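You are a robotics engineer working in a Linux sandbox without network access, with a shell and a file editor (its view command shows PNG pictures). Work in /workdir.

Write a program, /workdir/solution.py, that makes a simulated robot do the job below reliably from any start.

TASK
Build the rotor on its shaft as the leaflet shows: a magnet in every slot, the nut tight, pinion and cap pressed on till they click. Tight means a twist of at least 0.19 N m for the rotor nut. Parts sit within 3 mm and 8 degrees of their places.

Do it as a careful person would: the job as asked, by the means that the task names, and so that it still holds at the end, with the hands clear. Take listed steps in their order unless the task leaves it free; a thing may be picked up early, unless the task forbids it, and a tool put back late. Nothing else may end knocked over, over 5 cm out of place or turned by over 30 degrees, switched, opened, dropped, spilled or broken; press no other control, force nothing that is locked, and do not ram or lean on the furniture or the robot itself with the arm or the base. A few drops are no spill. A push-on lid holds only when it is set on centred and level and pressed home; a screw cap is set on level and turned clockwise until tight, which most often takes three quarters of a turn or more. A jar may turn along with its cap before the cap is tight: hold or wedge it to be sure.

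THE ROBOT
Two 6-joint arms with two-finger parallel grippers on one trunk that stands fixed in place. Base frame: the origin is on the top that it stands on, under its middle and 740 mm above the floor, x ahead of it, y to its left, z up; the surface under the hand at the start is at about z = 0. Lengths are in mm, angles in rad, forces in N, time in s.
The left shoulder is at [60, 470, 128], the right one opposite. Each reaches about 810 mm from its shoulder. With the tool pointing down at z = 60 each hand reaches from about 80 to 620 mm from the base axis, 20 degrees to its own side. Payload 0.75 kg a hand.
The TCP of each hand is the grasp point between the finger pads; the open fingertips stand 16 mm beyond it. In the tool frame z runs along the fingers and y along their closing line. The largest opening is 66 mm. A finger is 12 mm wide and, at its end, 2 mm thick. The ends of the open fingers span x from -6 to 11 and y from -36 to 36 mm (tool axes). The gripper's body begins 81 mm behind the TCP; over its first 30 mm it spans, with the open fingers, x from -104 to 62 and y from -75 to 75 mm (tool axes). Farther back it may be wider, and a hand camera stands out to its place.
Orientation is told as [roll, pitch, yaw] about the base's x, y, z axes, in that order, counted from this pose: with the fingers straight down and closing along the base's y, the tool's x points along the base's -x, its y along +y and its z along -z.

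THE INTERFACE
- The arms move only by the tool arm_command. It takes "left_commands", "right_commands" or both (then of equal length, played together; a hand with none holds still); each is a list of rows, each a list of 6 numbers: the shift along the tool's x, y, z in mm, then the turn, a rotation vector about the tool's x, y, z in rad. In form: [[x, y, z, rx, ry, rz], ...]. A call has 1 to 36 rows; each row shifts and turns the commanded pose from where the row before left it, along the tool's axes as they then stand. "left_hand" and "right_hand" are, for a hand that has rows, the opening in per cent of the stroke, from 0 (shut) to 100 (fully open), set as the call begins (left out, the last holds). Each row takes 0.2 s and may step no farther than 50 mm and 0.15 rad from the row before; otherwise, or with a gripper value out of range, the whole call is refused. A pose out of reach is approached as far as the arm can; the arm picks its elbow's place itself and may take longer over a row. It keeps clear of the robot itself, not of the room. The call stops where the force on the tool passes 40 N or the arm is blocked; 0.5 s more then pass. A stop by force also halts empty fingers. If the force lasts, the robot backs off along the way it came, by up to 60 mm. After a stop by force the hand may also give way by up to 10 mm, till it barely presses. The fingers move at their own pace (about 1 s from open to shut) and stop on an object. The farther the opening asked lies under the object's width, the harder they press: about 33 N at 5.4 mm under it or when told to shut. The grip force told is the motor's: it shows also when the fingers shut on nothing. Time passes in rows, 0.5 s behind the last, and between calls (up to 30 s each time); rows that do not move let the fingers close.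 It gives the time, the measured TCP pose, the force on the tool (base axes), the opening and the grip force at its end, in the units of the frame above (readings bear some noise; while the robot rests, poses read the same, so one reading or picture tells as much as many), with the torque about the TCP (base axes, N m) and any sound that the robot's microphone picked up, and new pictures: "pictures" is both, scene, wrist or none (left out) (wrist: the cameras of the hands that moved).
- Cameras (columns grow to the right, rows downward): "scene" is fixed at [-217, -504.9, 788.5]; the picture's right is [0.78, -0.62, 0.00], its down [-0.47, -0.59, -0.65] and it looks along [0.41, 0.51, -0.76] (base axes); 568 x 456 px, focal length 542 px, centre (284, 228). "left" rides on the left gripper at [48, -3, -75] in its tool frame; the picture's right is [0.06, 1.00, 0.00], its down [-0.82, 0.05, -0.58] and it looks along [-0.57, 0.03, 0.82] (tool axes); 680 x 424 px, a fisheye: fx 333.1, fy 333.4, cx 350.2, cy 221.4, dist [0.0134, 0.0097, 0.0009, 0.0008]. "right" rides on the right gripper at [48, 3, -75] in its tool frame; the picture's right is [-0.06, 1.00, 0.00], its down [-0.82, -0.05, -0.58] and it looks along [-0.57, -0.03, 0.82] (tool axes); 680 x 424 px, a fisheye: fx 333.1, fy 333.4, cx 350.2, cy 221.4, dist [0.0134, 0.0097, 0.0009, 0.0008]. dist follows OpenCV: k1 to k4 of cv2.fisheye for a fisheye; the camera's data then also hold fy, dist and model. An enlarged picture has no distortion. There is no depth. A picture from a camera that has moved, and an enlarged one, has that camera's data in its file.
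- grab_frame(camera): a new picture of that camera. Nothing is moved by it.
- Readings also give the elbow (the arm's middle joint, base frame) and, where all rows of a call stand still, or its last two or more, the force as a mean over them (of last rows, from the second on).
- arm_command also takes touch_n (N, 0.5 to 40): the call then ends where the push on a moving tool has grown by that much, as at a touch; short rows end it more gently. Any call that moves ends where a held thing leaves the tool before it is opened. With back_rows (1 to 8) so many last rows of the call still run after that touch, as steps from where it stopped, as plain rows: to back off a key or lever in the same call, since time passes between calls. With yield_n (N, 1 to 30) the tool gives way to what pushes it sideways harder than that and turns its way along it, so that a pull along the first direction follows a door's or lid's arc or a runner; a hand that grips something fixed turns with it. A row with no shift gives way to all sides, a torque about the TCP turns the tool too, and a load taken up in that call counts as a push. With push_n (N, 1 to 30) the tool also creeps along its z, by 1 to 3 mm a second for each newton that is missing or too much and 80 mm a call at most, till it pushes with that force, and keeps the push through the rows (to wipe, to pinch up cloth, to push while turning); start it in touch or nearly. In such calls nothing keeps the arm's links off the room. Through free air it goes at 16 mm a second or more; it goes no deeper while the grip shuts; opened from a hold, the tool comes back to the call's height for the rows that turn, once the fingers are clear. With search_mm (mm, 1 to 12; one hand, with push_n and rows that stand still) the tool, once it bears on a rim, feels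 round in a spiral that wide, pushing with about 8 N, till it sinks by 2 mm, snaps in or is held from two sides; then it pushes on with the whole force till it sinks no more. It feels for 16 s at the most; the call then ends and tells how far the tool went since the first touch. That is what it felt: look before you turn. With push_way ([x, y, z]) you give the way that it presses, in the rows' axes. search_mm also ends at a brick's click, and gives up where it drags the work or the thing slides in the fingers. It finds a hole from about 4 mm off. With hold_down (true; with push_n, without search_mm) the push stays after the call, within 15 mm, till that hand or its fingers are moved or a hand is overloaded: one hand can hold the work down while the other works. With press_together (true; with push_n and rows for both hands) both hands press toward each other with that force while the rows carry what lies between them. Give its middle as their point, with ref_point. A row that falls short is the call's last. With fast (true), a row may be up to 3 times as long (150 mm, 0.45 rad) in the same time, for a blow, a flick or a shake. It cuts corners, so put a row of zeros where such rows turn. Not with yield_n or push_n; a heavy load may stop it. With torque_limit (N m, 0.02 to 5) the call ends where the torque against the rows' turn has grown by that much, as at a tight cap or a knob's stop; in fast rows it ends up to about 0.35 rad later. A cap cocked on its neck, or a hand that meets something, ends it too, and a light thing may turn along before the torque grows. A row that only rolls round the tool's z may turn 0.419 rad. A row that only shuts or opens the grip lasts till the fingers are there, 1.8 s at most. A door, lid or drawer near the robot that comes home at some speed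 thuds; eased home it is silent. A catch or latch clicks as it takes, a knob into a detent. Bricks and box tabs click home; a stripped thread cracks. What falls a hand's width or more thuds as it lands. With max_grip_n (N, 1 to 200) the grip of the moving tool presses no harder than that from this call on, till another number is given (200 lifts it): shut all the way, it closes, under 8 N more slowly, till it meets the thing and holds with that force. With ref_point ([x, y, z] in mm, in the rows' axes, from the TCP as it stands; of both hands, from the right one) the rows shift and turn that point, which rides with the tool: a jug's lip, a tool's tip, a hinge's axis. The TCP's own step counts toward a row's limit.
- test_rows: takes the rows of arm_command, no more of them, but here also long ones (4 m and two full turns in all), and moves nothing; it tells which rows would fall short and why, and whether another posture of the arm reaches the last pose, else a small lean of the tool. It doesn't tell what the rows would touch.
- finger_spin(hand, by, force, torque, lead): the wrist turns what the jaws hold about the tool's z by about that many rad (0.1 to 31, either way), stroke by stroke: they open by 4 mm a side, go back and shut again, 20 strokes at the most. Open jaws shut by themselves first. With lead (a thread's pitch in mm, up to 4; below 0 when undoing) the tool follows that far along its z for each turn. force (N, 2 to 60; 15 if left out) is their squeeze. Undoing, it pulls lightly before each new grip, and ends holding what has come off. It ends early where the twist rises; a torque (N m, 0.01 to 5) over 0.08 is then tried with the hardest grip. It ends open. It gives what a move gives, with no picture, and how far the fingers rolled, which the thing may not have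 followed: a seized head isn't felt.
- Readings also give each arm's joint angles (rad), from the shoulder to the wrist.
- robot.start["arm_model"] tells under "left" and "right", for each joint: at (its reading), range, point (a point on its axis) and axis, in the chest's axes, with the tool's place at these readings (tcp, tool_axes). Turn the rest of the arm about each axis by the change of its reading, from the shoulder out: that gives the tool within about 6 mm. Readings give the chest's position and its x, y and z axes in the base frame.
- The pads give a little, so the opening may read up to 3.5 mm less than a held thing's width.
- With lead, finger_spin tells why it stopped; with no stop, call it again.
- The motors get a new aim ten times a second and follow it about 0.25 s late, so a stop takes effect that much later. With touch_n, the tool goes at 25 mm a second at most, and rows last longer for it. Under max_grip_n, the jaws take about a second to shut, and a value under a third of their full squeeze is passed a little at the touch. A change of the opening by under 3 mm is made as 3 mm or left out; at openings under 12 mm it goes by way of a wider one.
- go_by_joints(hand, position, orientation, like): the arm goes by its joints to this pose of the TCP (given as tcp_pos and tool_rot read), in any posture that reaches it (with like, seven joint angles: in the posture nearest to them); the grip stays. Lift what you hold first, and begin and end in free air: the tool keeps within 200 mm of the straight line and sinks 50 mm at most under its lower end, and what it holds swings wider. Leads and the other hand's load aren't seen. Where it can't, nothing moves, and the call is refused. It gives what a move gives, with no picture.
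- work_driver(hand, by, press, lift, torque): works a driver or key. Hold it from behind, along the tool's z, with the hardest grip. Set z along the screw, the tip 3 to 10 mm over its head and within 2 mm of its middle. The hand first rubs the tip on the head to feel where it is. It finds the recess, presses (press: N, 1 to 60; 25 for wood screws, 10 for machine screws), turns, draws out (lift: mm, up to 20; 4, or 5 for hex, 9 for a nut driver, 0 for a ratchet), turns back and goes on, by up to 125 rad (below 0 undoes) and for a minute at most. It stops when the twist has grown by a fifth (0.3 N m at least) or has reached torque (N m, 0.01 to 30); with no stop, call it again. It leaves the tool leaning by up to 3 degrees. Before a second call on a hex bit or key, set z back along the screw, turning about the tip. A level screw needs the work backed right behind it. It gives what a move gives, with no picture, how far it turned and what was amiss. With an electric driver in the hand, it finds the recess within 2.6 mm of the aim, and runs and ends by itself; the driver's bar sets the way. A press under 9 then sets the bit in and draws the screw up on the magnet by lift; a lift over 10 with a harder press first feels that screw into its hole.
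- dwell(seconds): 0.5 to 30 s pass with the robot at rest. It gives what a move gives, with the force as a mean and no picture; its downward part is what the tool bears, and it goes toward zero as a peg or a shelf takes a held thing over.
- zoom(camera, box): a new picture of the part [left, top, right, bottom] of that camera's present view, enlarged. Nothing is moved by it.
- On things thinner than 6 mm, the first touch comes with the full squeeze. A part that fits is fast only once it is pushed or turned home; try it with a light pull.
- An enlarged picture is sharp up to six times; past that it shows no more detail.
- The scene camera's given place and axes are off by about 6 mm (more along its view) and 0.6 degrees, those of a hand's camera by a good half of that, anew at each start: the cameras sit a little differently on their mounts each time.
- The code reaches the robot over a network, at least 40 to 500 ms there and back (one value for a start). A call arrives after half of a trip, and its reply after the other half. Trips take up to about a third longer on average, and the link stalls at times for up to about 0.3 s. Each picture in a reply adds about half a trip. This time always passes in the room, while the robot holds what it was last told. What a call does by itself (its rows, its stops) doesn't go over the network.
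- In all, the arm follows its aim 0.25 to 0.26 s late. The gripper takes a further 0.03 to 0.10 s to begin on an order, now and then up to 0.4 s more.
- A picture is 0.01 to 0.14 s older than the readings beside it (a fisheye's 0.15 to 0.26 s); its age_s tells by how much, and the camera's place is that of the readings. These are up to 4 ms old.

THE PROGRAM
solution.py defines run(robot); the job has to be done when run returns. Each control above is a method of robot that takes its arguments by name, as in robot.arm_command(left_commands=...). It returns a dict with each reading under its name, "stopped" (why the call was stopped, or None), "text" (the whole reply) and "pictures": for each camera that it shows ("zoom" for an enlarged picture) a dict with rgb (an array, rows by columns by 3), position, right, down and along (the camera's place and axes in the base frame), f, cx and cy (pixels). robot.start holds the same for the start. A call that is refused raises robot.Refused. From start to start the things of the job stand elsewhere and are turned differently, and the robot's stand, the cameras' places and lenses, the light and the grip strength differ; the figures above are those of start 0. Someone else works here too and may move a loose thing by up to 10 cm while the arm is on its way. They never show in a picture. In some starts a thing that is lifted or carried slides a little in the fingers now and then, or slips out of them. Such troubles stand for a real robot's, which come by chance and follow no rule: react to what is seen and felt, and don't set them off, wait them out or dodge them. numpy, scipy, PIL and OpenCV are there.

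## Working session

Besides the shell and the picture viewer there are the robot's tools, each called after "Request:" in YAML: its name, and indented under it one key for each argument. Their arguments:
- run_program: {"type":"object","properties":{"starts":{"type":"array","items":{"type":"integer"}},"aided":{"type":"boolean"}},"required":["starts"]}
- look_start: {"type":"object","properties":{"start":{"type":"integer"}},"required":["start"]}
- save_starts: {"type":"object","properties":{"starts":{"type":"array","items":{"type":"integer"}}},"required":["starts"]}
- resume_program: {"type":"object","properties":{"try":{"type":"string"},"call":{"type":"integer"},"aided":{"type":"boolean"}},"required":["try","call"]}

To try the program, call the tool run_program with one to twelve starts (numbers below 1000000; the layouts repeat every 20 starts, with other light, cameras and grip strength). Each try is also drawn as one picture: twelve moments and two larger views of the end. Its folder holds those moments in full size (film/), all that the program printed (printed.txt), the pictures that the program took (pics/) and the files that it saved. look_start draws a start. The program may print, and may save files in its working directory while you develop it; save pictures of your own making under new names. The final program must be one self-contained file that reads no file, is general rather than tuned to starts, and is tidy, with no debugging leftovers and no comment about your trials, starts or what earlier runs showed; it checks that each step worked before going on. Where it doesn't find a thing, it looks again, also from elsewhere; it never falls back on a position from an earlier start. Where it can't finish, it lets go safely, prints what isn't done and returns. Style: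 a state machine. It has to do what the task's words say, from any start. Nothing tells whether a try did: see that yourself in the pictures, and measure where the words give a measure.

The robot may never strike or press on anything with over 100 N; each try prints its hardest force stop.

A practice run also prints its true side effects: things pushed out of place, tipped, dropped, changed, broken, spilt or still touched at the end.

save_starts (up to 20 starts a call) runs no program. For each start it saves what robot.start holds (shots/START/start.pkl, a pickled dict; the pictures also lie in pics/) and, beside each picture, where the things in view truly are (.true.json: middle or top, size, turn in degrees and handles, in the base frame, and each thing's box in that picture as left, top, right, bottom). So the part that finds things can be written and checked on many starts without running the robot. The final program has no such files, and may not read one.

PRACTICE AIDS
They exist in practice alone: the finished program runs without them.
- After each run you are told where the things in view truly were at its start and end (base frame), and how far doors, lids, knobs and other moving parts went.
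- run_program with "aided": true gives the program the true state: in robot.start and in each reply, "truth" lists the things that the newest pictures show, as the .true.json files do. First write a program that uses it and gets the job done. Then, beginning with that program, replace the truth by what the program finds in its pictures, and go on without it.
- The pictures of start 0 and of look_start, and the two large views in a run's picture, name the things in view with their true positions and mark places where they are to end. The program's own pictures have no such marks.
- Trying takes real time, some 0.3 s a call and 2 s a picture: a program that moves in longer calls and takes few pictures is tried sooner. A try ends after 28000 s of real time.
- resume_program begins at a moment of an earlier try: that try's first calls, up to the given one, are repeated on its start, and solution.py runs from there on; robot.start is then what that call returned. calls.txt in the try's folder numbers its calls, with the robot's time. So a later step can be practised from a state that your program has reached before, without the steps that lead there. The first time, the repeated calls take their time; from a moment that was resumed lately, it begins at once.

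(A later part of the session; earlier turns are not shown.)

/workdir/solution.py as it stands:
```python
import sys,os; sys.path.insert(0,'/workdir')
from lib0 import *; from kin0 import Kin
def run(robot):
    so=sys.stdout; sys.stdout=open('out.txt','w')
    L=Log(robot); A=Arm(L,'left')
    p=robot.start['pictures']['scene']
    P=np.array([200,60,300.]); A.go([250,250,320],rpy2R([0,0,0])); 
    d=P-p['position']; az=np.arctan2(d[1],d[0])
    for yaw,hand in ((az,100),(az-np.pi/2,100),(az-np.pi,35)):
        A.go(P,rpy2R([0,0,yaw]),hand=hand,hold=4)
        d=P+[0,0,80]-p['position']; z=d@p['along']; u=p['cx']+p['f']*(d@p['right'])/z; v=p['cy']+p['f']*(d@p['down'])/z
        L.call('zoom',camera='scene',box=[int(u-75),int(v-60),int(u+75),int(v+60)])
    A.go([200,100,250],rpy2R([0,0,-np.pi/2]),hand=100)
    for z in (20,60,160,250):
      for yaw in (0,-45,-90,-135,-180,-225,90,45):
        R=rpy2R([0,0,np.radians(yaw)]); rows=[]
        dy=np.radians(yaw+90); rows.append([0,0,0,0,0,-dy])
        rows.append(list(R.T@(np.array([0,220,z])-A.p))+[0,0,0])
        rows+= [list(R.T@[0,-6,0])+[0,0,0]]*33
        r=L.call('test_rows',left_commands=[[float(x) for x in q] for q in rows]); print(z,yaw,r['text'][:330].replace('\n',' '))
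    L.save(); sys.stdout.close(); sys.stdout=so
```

View /tmp/a.png

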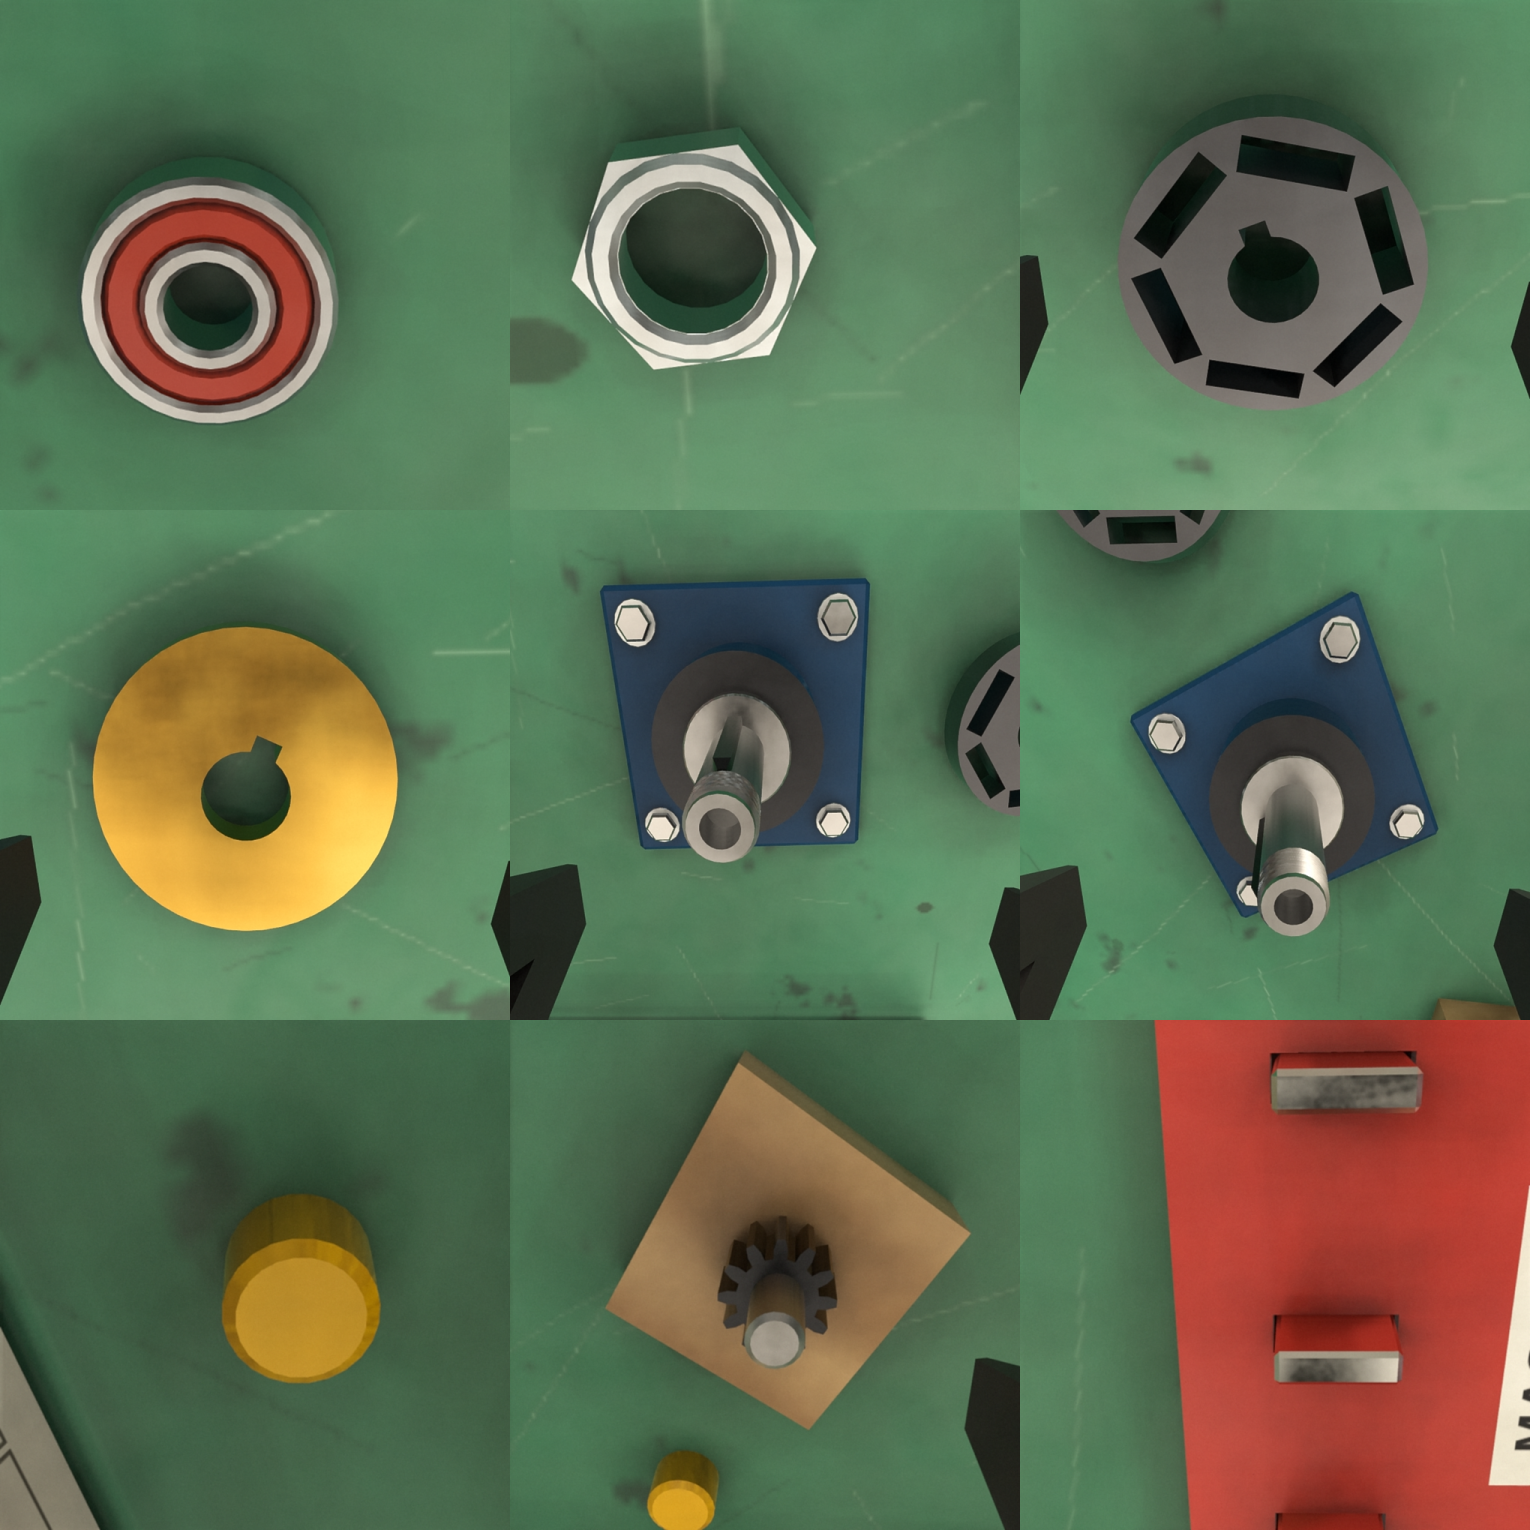

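View /tmp/b.png

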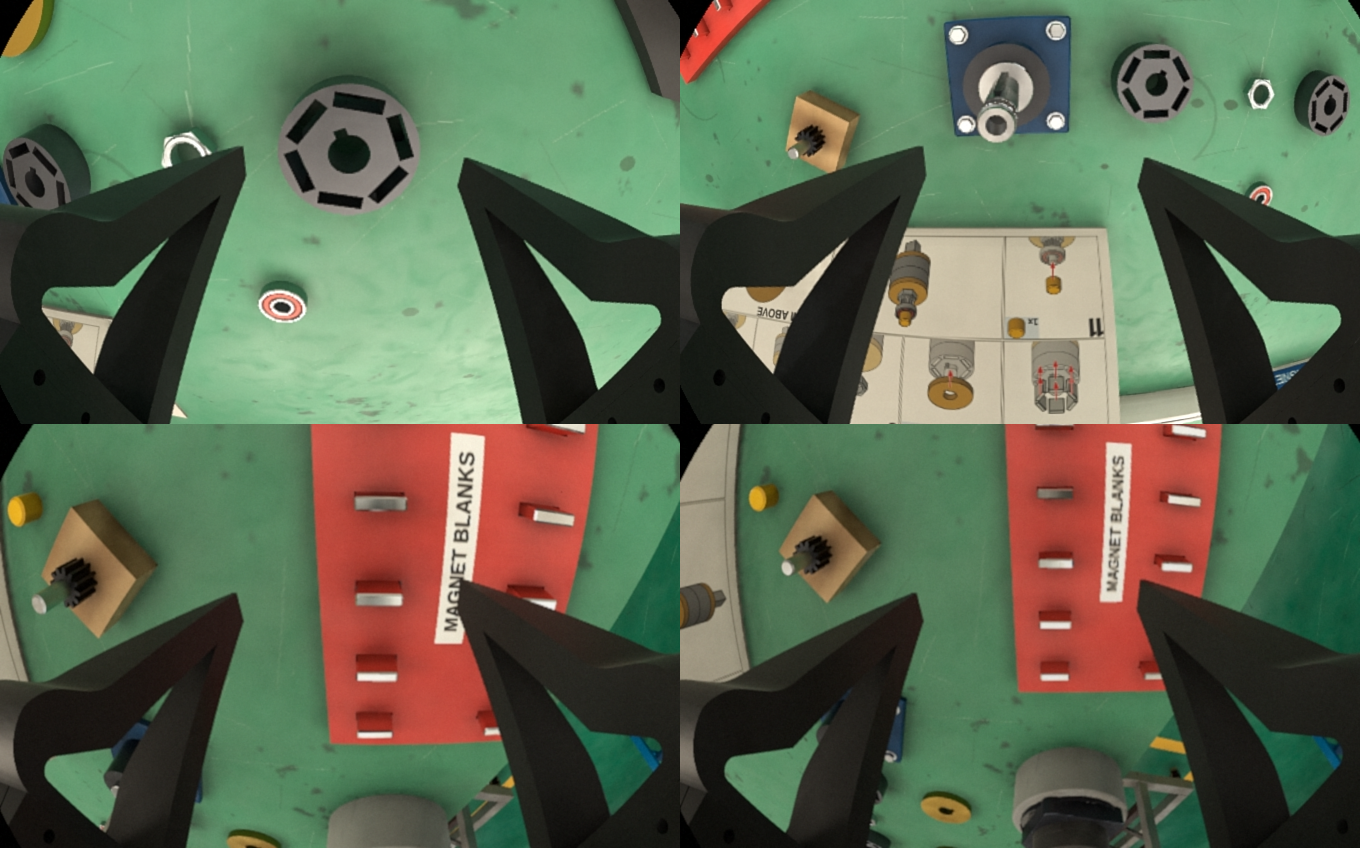

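```bash
cd /workdir && python3 - <<'E'
import pickle
L=pickle.load(open('runs/008_start14/log.pkl','rb'))
n,k,r=L[5]; print(n,k); print({a:b for a,b in r.items() if a not in('pictures',)})
E
head -20 runs/009_start13/calls.txt | cut -c1-200; cat runs/009_start13/out.txt | sed -n 8,12p | cut -c1-400
```

```text
arm_command {'right_commands': [[-1.478401228950058e-13, 2.300319327894672e-13, 2.842170943040401e-14, -1.654197895107659e-17, -3.8547959289625186e-17, -2.644299546745761e-16], [0, 0, 0, 0, 0, 0.015], [0, 0, 0, 0, 0, -0.015]]}
{'stopped': None, 'text': "clock: 8.4\nleft_tcp_pos: [396.6, 470.8, 256.3]\nleft_tool_rot: [0.002, 0.009, -0.002]\nleft_wrist_force: [-2.1, 0.2, -1.2]\nleft_ft_torque: [0.01, -0.17, 0.0]\nleft_width: 66.0\nleft_gripper_force: 0.0\nleft_joint angles: [-0.002, -0.066, 0.0, 1.553, -0.002, 1.663, -0.003]\nleft_elbow: [100.1, 469.8, 431.2]\nright_tcp_pos: [199.2, -51.5, 124.5]\nright_tool_rot: [-0.005, 0.01, 1.0]\nright_wrist_force: [-2.7, -7.1, -1.8]\nright_ft_torque: [0.13, -0.14, -0.01]\nright_width: 66.0\nright_gripper_force: 0.0\nright_joint angles: [1.25, 0.323, 0.0, 1.482, -0.002, 1.349, 0.25]\nright_elbow: [108.2, -326.0, 394.1]\nright joints allow a turn about the tool's z of: [2.793, -3.316]\nchest position: [-0.1, 0.0, 128.0]\nchest axes: [[1.0, 0.0, 0.0], [0.0, 1.0, 0.0], [0.0, 0.0, 1.0]]", 'clock': 8.4, 'left_tcp_pos': [396.6, 470.8, 256.3], 'left_tool_rot': [0.002, 0.009, -0.002], 'left_wrist_force': [-2.1, 0.2, -1.2], 'left_ft_torque': [0.01, -0.17, 0.0], 'left_width': 66.0, 'left_gripper_force': 0.0, 'left_joint angles': [-0.002, -0.066, 0.0, 1.553, -0.002, 1.663, -0.003], 'left_elbow': [100.1, 469.8, 431.2], 'right_tcp_pos': [199.2, -51.5, 124.5], 'right_tool_rot': [-0.005, 0.01, 1.0], 'right_wrist_force': [-2.7, -7.1, -1.8], 'right_ft_torque':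 [0.13, -0.14, -0.01], 'right_width': 66.0, 'right_gripper_force': 0.0, 'right_joint angles': [1.25, 0.323, 0.0, 1.482, -0.002, 1.349, 0.25], 'right_elbow': [108.2, -326.0, 394.1], "right joints allow a turn about the tool's z of": [2.793, -3.316], 'chest position': [-0.1, 0.0, 128.0], 'chest axes': [[1.0, 0.0, 0.0], [0.0, 1.0, 0.0], [0.0, 0.0, 1.0]]}
1 2.3 s arm_command
2 5.4 s arm_command
3 5.8 s zoom
4 10.4 s arm_command
5 10.8 s zoom
6 15.5 s arm_command
7 16.0 s zoom
8 18.7 s arm_command
9 19.1 s test_rows
10 19.5 s test_rows
11 19.9 s test_rows
12 20.2 s test_rows
13 20.6 s test_rows
14 21.0 s test_rows
15 21.4 s test_rows
16 21.8 s test_rows
17 22.2 s test_rows
18 22.6 s test_rows
19 23.0 s test_rows
20 23.4 s test_rows
20 -90 left hand would fall short: row 17, 18, 19, 20, 21, 22, 23, 24, 25, 26, 27, 28, 29, 30, 31, 32, 33, 34, 35 (row 17: the arm would meet the robot's body; short by 4.0 mm and 0.0 rad; no clear posture reaches the last pose from here)
20 -135 left hand would fall short: row 23, 24, 25, 26, 27, 28, 29, 30, 31, 32, 33, 34, 35 (row 23: the arm would meet the robot's body; short by 3.0 mm and 0.0 rad; no clear posture reaches the last pose from here)
20 -180 left hand would fall short: row 22, 23, 24, 25, 26, 27, 28, 29, 30, 31, 32, 33, 34, 35 (row 22: the arm would meet the robot's body; short by 8.0 mm and 0.0 rad; no clear posture reaches the last pose from here)
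20 -225 left hand would fall short: row 23, 24, 25, 26, 27, 28, 29, 30, 31, 32, 33, 34, 35 (row 23: the arm would meet the robot's body; short by 5.0 mm and 0.0 rad; no clear posture reaches the last pose from here)
20 90 left hand would fall short: row 2, 3, 4, 5, 6, 7, 8, 9, 10, 11, 12, 13, 14, 15, 16, 17, 18, 19, 20, 21, 22, 23, 24, 25, 26, 27, 28, 29, 30, 31, 32, 33, 34, 35 (row 2: joint 6 at its end (1 is at the shoulder); short by 129.0 mm and 0.017 rad; no clear posture reaches the last pose from here)
```

```bash
cd /workdir && cat > src/a_geom.py <<'E'
import cv2
import numpy as np
from scipy.spatial.transform import Rotation


class Trouble(Exception):
    """A step did not work out."""


# ---------------------------------------------------------------- frames

DOWN = np.diag([-1.0, 1.0, -1.0])


def rot(vector):
    return cv2.Rodrigues(np.asarray(vector, float))[0]


def rotvec(matrix):
    return Rotation.from_matrix(matrix).as_rotvec()


def frame(position=(0, 0, 0), rotation=None):
    pose = np.eye(4)
    pose[:3, 3] = position
    if rotation is not None:
        pose[:3, :3] = rotation
    return pose


def upright(x, y, z, yaw=0.0):
    return frame((x, y, z), rot([0, 0, yaw]))


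def hanging(x, y, z, yaw=0.0, pitch=0.0):
    """The pose of a tool that points down."""
    return upright(x, y, z, yaw) @ frame(rotation=rot([0, pitch, 0]) @ DOWN)


def raised(pose, height):
    return frame((0, 0, height)) @ pose


def inv(pose):
    return frame(-pose[:3, :3].T @ pose[:3, 3], pose[:3, :3].T)


def apply(pose, points):
    return np.asarray(points, float) @ pose[:3, :3].T + pose[:3, 3]


def nudge(twist):
    """The pose that shifts by twist[:3] and turns by twist[3:]."""
    return frame(twist[:3], rot(twist[3:]))


def between(a, b):
    """Pose b in the axes of pose a, as shift and rotation vector."""
    step = inv(a) @ b
    return np.r_[step[:3, 3], rotvec(step[:3, :3])]


def wrap(angle, period=2 * np.pi):
    return (angle + period / 2) % period - period / 2


def yaw_of(pose):
    """The heading of the y axis, counted from the base's y."""
    return np.arctan2(-pose[0, 1], pose[1, 1])


def tilt_of(pose):
    return np.arccos(np.clip(pose[2, 2], -1, 1))


def norm(vector):
    return float(np.linalg.norm(vector))
E
cat > src/b_arm.py <<'E'


# ---------------------------------------------------------------- arms

JOINTS = [0, 1, 3, 4, 5, 6]
SHOULDER = 1


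class Chain:
    """An arm's kinematics by its joint readings."""

    def __init__(self, start, side):
        model = start["arm_model"][side]
        chest = frame(start["chest position"], np.transpose(start["chest axes"]))
        self.rest = np.array(model["at"])[JOINTS]
        self.limits = np.array(model["range"])[JOINTS]
        self.points = apply(chest, model["point"])[JOINTS]
        axes = np.array(model["axis"])[JOINTS] @ chest[:3, :3].T
        self.axes = axes / np.linalg.norm(axes, axis=1, keepdims=True)
        self.tool = chest @ frame(model["tcp"], rot(rotvec(np.transpose(model["tool_axes"]))))

    def motion(self, joints):
        """The tool's pose and its Jacobian in base axes."""
        turn, shift, axes, points = np.eye(3), np.zeros(3), [], []
        for axis, point, angle in zip(self.axes, self.points, joints - self.rest):
            axes.append(turn @ axis)
            points.append(turn @ point + shift)
            turn = turn @ rot(axis * angle)
            shift = points[-1] - turn @ point
        pose = frame(shift, turn) @ self.tool
        return pose, np.hstack([np.cross(axes, pose[:3, 3] - points), axes]).T

    def pose(self, joints):
        return self.motion(joints)[0]

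    def solve(self, goal, joints):
        """The joint angles for a pose, found from a posture near it."""
        joints = np.array(joints, float)
        for _ in range(40):
            pose, jacobian = self.motion(joints)
            error = np.r_[goal[:3, 3] - pose[:3, 3], rotvec(goal[:3, :3] @ pose[:3, :3].T)]
            step = np.linalg.lstsq(jacobian, error, rcond=1e-9)[0]
            size = np.abs(step).max()
            joints += step * 0.4 / max(size, 0.4)
            if size < 1e-4:
                return joints
        raise Trouble("a pose is out of reach")

    def posture(self, goal):
        """The elbow-up joint angles for a pose that points roughly down."""
        reach = goal[:2, 3] - self.points[0, :2]
        now = self.tool[:2, 3] - self.points[0, :2]
        swing = wrap(np.arctan2(reach[1], reach[0]) - np.arctan2(now[1], now[0]))
        roll = wrap(yaw_of(goal) - yaw_of(self.tool) - swing)
        seed = self.rest + [swing * self.axes[0, 2], 0, 0, 0, 0, roll * self.axes[5, 2]]
        joints = self.solve(goal, seed)
        joints[5] = wrap(joints[5])
        return joints

    def room(self, joints):
        """How far the joints are from their nearest end."""
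        return min((joints - self.limits[:, 0]).min(), (self.limits[:, 1] - joints).min())


class Drive:
    """Moves an arm to joint readings, making up for the sag and the friction of its joints."""

    def __init__(self, robot, side):
        self.robot, self.side = robot, side
        self.chain = Chain(robot.start, side)
        self.sag = np.array([0.0, 0.018, 0.007, 0.0, 0.0, 0.0])
        self.play = np.array([0.003, 0.014, 0.007, 0.003, 0.005, 0.003])
        self.order = None
        self.sounds = []
        self.read(robot.start)

    def read(self, reply):
        side = self.side
        turn = Rotation.from_euler("xyz", reply[side + "_tool_rot"]).as_matrix() @ DOWN
        seed = np.array(reply[side + "_joint angles"])[JOINTS]
        self.joints = self.chain.solve(frame(reply[side + "_tcp_pos"], turn), seed)
        self.width = reply[side + "_width"]
        self.reply = reply
        return reply

    def anchor(self):
        """Make the commanded pose known again. The hand has to be in free air."""
        pose = self.chain.pose(self.joints - self.sag)
        angles = Rotation.from_matrix(pose[:3, :3] @ DOWN).as_euler("xyz")
        self.read(self.robot.go_by_joints(
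            hand=self.side, position=pose[:3, 3].tolist(), orientation=angles.tolist(),
            like=np.insert(self.joints, 2, 0).tolist()))
        self.order = pose

    def send(self, orders, opening=None, **options):
        """Command a list of joint angles, one for each row. Tells whether they all ran."""
        last = self.chain.pose(self.joints - self.sag) if self.order is None else self.order
        rows = []
        for joints in orders:
            pose = self.chain.pose(joints)
            step = between(last, pose)
            count = int(max(norm(step[:3]) / 49, norm(step[3:]) / 0.147)) + 1
            for i in range(count):
                rows.append(between(last @ nudge(step * i / count), last @ nudge(step * (i + 1) / count)).tolist())
            last = pose
        if opening is not None:
            options[self.side + "_hand"] = float(np.clip(opening / 0.66, 0, 100))
        for i in range(0, len(rows), 36):
            reply = self.read(self.robot.arm_command(**{self.side + "_commands": rows[i:i + 36]}, **options))
            if reply["stopped"] or "as far as the arm can" in reply["text"]:
                self.order = None
                return False
        if self.order is not None:
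            self.order = last
        return True

    def follow(self, path, free=True, **options):
        """Run through joint readings and rest at the last, with no load on the joints' friction."""
        start, orders, way = self.joints, [], np.zeros(6)
        for before, joints in zip([start, *path], path):
            moving = np.abs(joints - before) > 1e-4
            turned = moving & (np.sign(joints - before) != way)
            way = np.where(moving, np.sign(joints - before), way)
            if turned[SHOULDER] or not orders:
                orders.append(before - self.sag + way * self.play)
            orders.append(joints - self.sag + way * self.play)
        done = self.send(orders + orders[-1:] * 2 + [path[-1] - self.sag], **options)
        if done and free:
            miss = np.clip(self.joints - path[-1], -0.02, 0.02)
            small = np.abs(path[-1] - start) < 0.02
            self.sag += np.where(small, 0.4, 0.8) * miss * (way != 0)
            self.play = np.clip(self.play - 0.4 * small * way * miss, 0.001, 0.03)
        return done

    def line(self, start, goal, step):
        """Joint readings that lead the tool straight from one posture to another, easing in and out."""
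        a, b = self.chain.pose(start)[:3, 3], self.chain.pose(goal)[:3, 3]
        count = int(max(norm(b - a) / step, np.abs(goal - start).max() / 0.1) * 1.3) + 1
        path = []
        for t in np.arange(1, count + 1) / count:
            t -= 0.5 * np.sin(2 * np.pi * t) / (2 * np.pi)
            joints = start + t * (goal - start)
            path.append(self.chain.solve(frame(a + t * (b - a), self.chain.pose(joints)[:3, :3]), joints))
        return path
E
cat > dev.py <<'E'
# dev-only logging proxy
import pickle,sys,numpy as np
np.set_printoptions(suppress=True, precision=3, linewidth=200)
class Proxy:
    def __init__(s,robot):
        s._r=robot; s.start=robot.start; s.Refused=robot.Refused; s.L=[('start',{},robot.start)]
    def __getattr__(s,name):
        if name.startswith('_'): raise AttributeError(name)
        f=getattr(s._r,name)
        def g(**k):
            r=f(**k); s.L.append((name,k,r)); return r
        return g
    def save(s): pickle.dump(s.L,open('log.pkl','wb'))
E
cat > /tmp/exp1.py <<'E'


def run(robot):
    import sys; sys.path.insert(0,'/workdir')
    from dev import Proxy
    so=sys.stdout; sys.stdout=open('out.txt','w')
    robot=Proxy(robot)
    try:
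        D={s:Drive(robot,s) for s in ('left','right')}
        def go(d,*poses,**k):
            path=[];q=d.joints
            for p in poses:
                g=d.chain.posture(p); path+=d.line(q,g,35); q=g
            ok=d.follow(path,**k)
            print(d.side,len(robot.L)-1,ok,'miss',(d.joints-q)*1e3,'mm',d.chain.pose(d.joints)[:3,3]-p[:3,3],'sag',d.sag[1:3]*1e3,'play',d.play[1:3]*1e3)
        for s,sg in (('left',1),('right',-1)):
            d=D[s]; d.anchor()
            go(d,raised(d.chain.pose(d.joints),20),hanging(230,sg*380,280,-sg*np.pi/2))
        for s,sg in (('left',1),('right',-1)):
            d=D[s]
            for y in (330,230,130,30):
                go(d,hanging(180,sg*(y-30),250,-sg*np.pi/2,0.25))
                robot.grab_frame(camera=s)
            robot.zoom(camera=s,box=[220,40,480,300])
            go(d,hanging(200,0,170,0,0))
            robot.grab_frame(camera=s)
            robot.zoom(camera=s,box=[250,0,450,200])
            for w in (20,):
                go(d,hanging(200,0,170,0,0),opening=w)
                robot.zoom(camera=s,box=[270,90,430,250])
            go(d,hanging(230,sg*380,280,-sg*np.pi/2),opening=66)
    finally:
        robot.save(); sys.stdout.close(); sys.stdout=so
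E
cat src/a_geom.py src/b_arm.py /tmp/exp1.py > solution.py
```

```text
(no output)
```

Request:
run_program:
  starts: [1]

```text
start 1: the program crashed; ended at 25 s after 10 calls; force stops 0; side effects: none; picture: runs/010_start1/film.png
truly, at the start (base frame, mm): brass end ring middle [40.0, 95.0, 4.0], turned -160.0 degrees; brass end ring middle [41.0, 322.0, 4.0], turned 154.0 degrees; slotted rotor core middle [153.0, 143.0, 10.0], turned -172.0 degrees; slotted rotor core middle [251.0, 319.0, 10.0], turned -179.0 degrees; rotor magnet middle [63.0, -90.0, 16.0], turned -81.0 degrees; rotor magnet middle [68.0, -126.0, 16.0], turned -81.0 degrees; rotor magnet middle [73.0, -161.0, 16.0], turned -81.0 degrees; rotor magnet middle [79.0, -197.0, 16.0], turned -81.0 degrees; rotor magnet middle [84.0, -233.0, 16.0], turned -81.0 degrees; rotor magnet middle [89.0, -268.0, 16.0], turned -81.0 degrees; rotor magnet middle [128.0, -80.0, 16.0], turned -81.0 degrees; rotor magnet middle [133.0, -116.0, 16.0], turned -81.0 degrees; rotor magnet middle [138.0, -152.0, 16.0], turned -81.0 degrees; rotor magnet middle [144.0, -187.0, 16.0], turned -81.0 degrees; rotor magnet middle [149.0, -223.0, 16.0], turned -81.0 degrees; rotor magnet middle [154.0, -259.0, 16.0], turned -81.0 degrees
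truly, at the end (base frame, mm): brass end ring middle [40.0, 95.0, 4.0], turned -160.0 degrees; brass end ring middle [41.0, 322.0, 4.0], turned 154.0 degrees; slotted rotor core middle [153.0, 143.0, 10.0], turned -172.0 degrees; slotted rotor core middle [251.0, 319.0, 10.0], turned -179.0 degrees; rotor magnet middle [63.0, -90.0, 16.0], turned -81.0 degrees; rotor magnet middle [68.0, -126.0, 16.0], turned -81.0 degrees; rotor magnet middle [73.0, -161.0, 16.0], turned -81.0 degrees; rotor magnet middle [79.0, -197.0, 16.0], turned -81.0 degrees; rotor magnet middle [84.0, -233.0, 16.0], turned -81.0 degrees; rotor magnet middle [89.0, -268.0, 16.0], turned -81.0 degrees; rotor magnet middle [128.0, -80.0, 16.0], turned -81.0 degrees; rotor magnet middle [133.0, -116.0, 16.0], turned -81.0 degrees; rotor magnet middle [138.0, -152.0, 16.0], turned -81.0 degrees; rotor magnet middle [144.0, -187.0, 16.0], turned -81.0 degrees; rotor magnet middle [149.0, -223.0, 16.0], turned -81.0 degrees; rotor magnet middle [154.0, -259.0, 16.0], turned -81.0 degrees
Traceback (most recent call last):
  File "solution.py", line 243, in run
    go(d,hanging(180,sg*(y-30),250,-sg*np.pi/2,0.25))
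    ~~^^^^^^^^^^^^^^^^^^^^^^^^^^^^^^^^^^^^^^^^^^^^^^^
  File "solution.py", line 234, in go
    g=d.chain.posture(p); path+=d.line(q,g,35); q=g
  File "solution.py", line 133, in posture
    joints = self.solve(goal, seed)
  File "solution.py", line 124, in solve
    raise Trouble("a pose is out of reach")
<run_path>.Trouble: a pose is out of reach
```

```bash
cd /workdir; cat runs/010*/out.txt; tail -3 runs/010*/calls.txt; python3 - <<'E'
import pickle,glob
from off0 import save
L=pickle.load(open(glob.glob('runs/010*/log.pkl')[0],'rb'))
ims=[p['rgb'] for n,k,r in L[1:] for c,p in (r.get('pictures') or {}).items() if c!='zoom']
save(ims,'/tmp/a.png',3,0.75)
E
```

```text
left 2 True miss [  1.022 -16.348  -5.048  -4.073   5.388  -0.061] mm [-2.3  1.9  4.6] sag [4.922 2.962] play [14.  7.]
right 4 True miss [-3.788 -8.919 -2.676 -2.141 -0.88   0.573] mm [-0.2 -1.4  2.5] sag [10.865  4.859] play [14.  7.]
left 5 True miss [-0.635 10.283 -0.455  1.034 -1.298  0.637] mm [ 0.7 -1.4 -2.1] sag [13.148  2.78 ] play [14.     6.818]
left 7 True miss [-1.276  2.485  1.336  1.295 -2.277 -0.751] mm [ 0.3 -0.4 -1.2] sag [15.136  3.849] play [14.     6.818]
left 9 True miss [ 1.258  3.443  1.836 -1.151 -0.407  0.952] mm [-0.2 -0.3 -1.8] sag [17.891  5.318] play [14.     6.818]
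8 22.3 s grab_frame
9 25.1 s arm_command
10 25.2 s grab_frame
```

View /tmp/a.png

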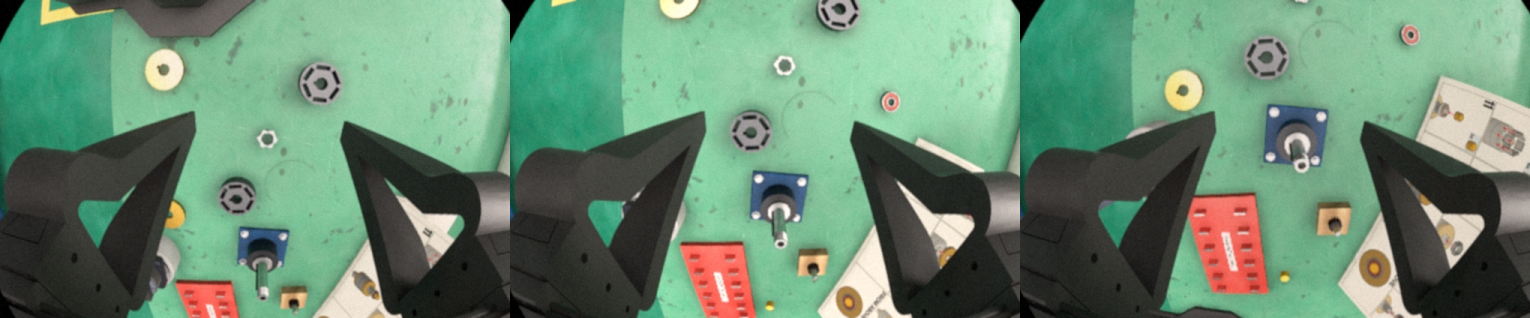

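```bash
cd /workdir && python3 - <<'E'
s=open('/tmp/exp1.py').read()
s=s.replace("""            for y in (330,230,130,30):
                go(d,hanging(180,sg*(y-30),250,-sg*np.pi/2,0.25))""","""            for y in (310,200,90):
                go(d,hanging(170,sg*y,240,-sg*np.pi/2,0.25))""")
s=s.replace("            robot.zoom(camera=s,box=[220,40,480,300])\n","            robot.zoom(camera=s,box=[230,60,470,300])\n")
s=s.replace("""            go(d,hanging(200,0,170,0,0))
            robot.grab_frame(camera=s)
            robot.zoom(camera=s,box=[250,0,450,200])
            for w in (20,):
                go(d,hanging(200,0,170,0,0),opening=w)
                robot.zoom(camera=s,box=[270,90,430,250])
""","""            go(d,hanging(170,0,170,0,0))
            robot.grab_frame(camera=s)
            robot.zoom(camera=s,box=[210,0,490,280])
            go(d,hanging(170,sg*60,170,0,0),opening=20)
            robot.zoom(camera=s,box=[270,80,430,240])
""")
s=s.replace("go(d,hanging(230,sg*380,280,-sg*np.pi/2),opening=66)","go(d,hanging(170,sg*150,240,-sg*np.pi/2),hanging(230,sg*380,280,-sg*np.pi/2),opening=66)")
open('/tmp/exp1.py','w').write(s)
E
cat src/a_geom.py src/b_arm.py /tmp/exp1.py > solution.py
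```

```text
(no output)
```

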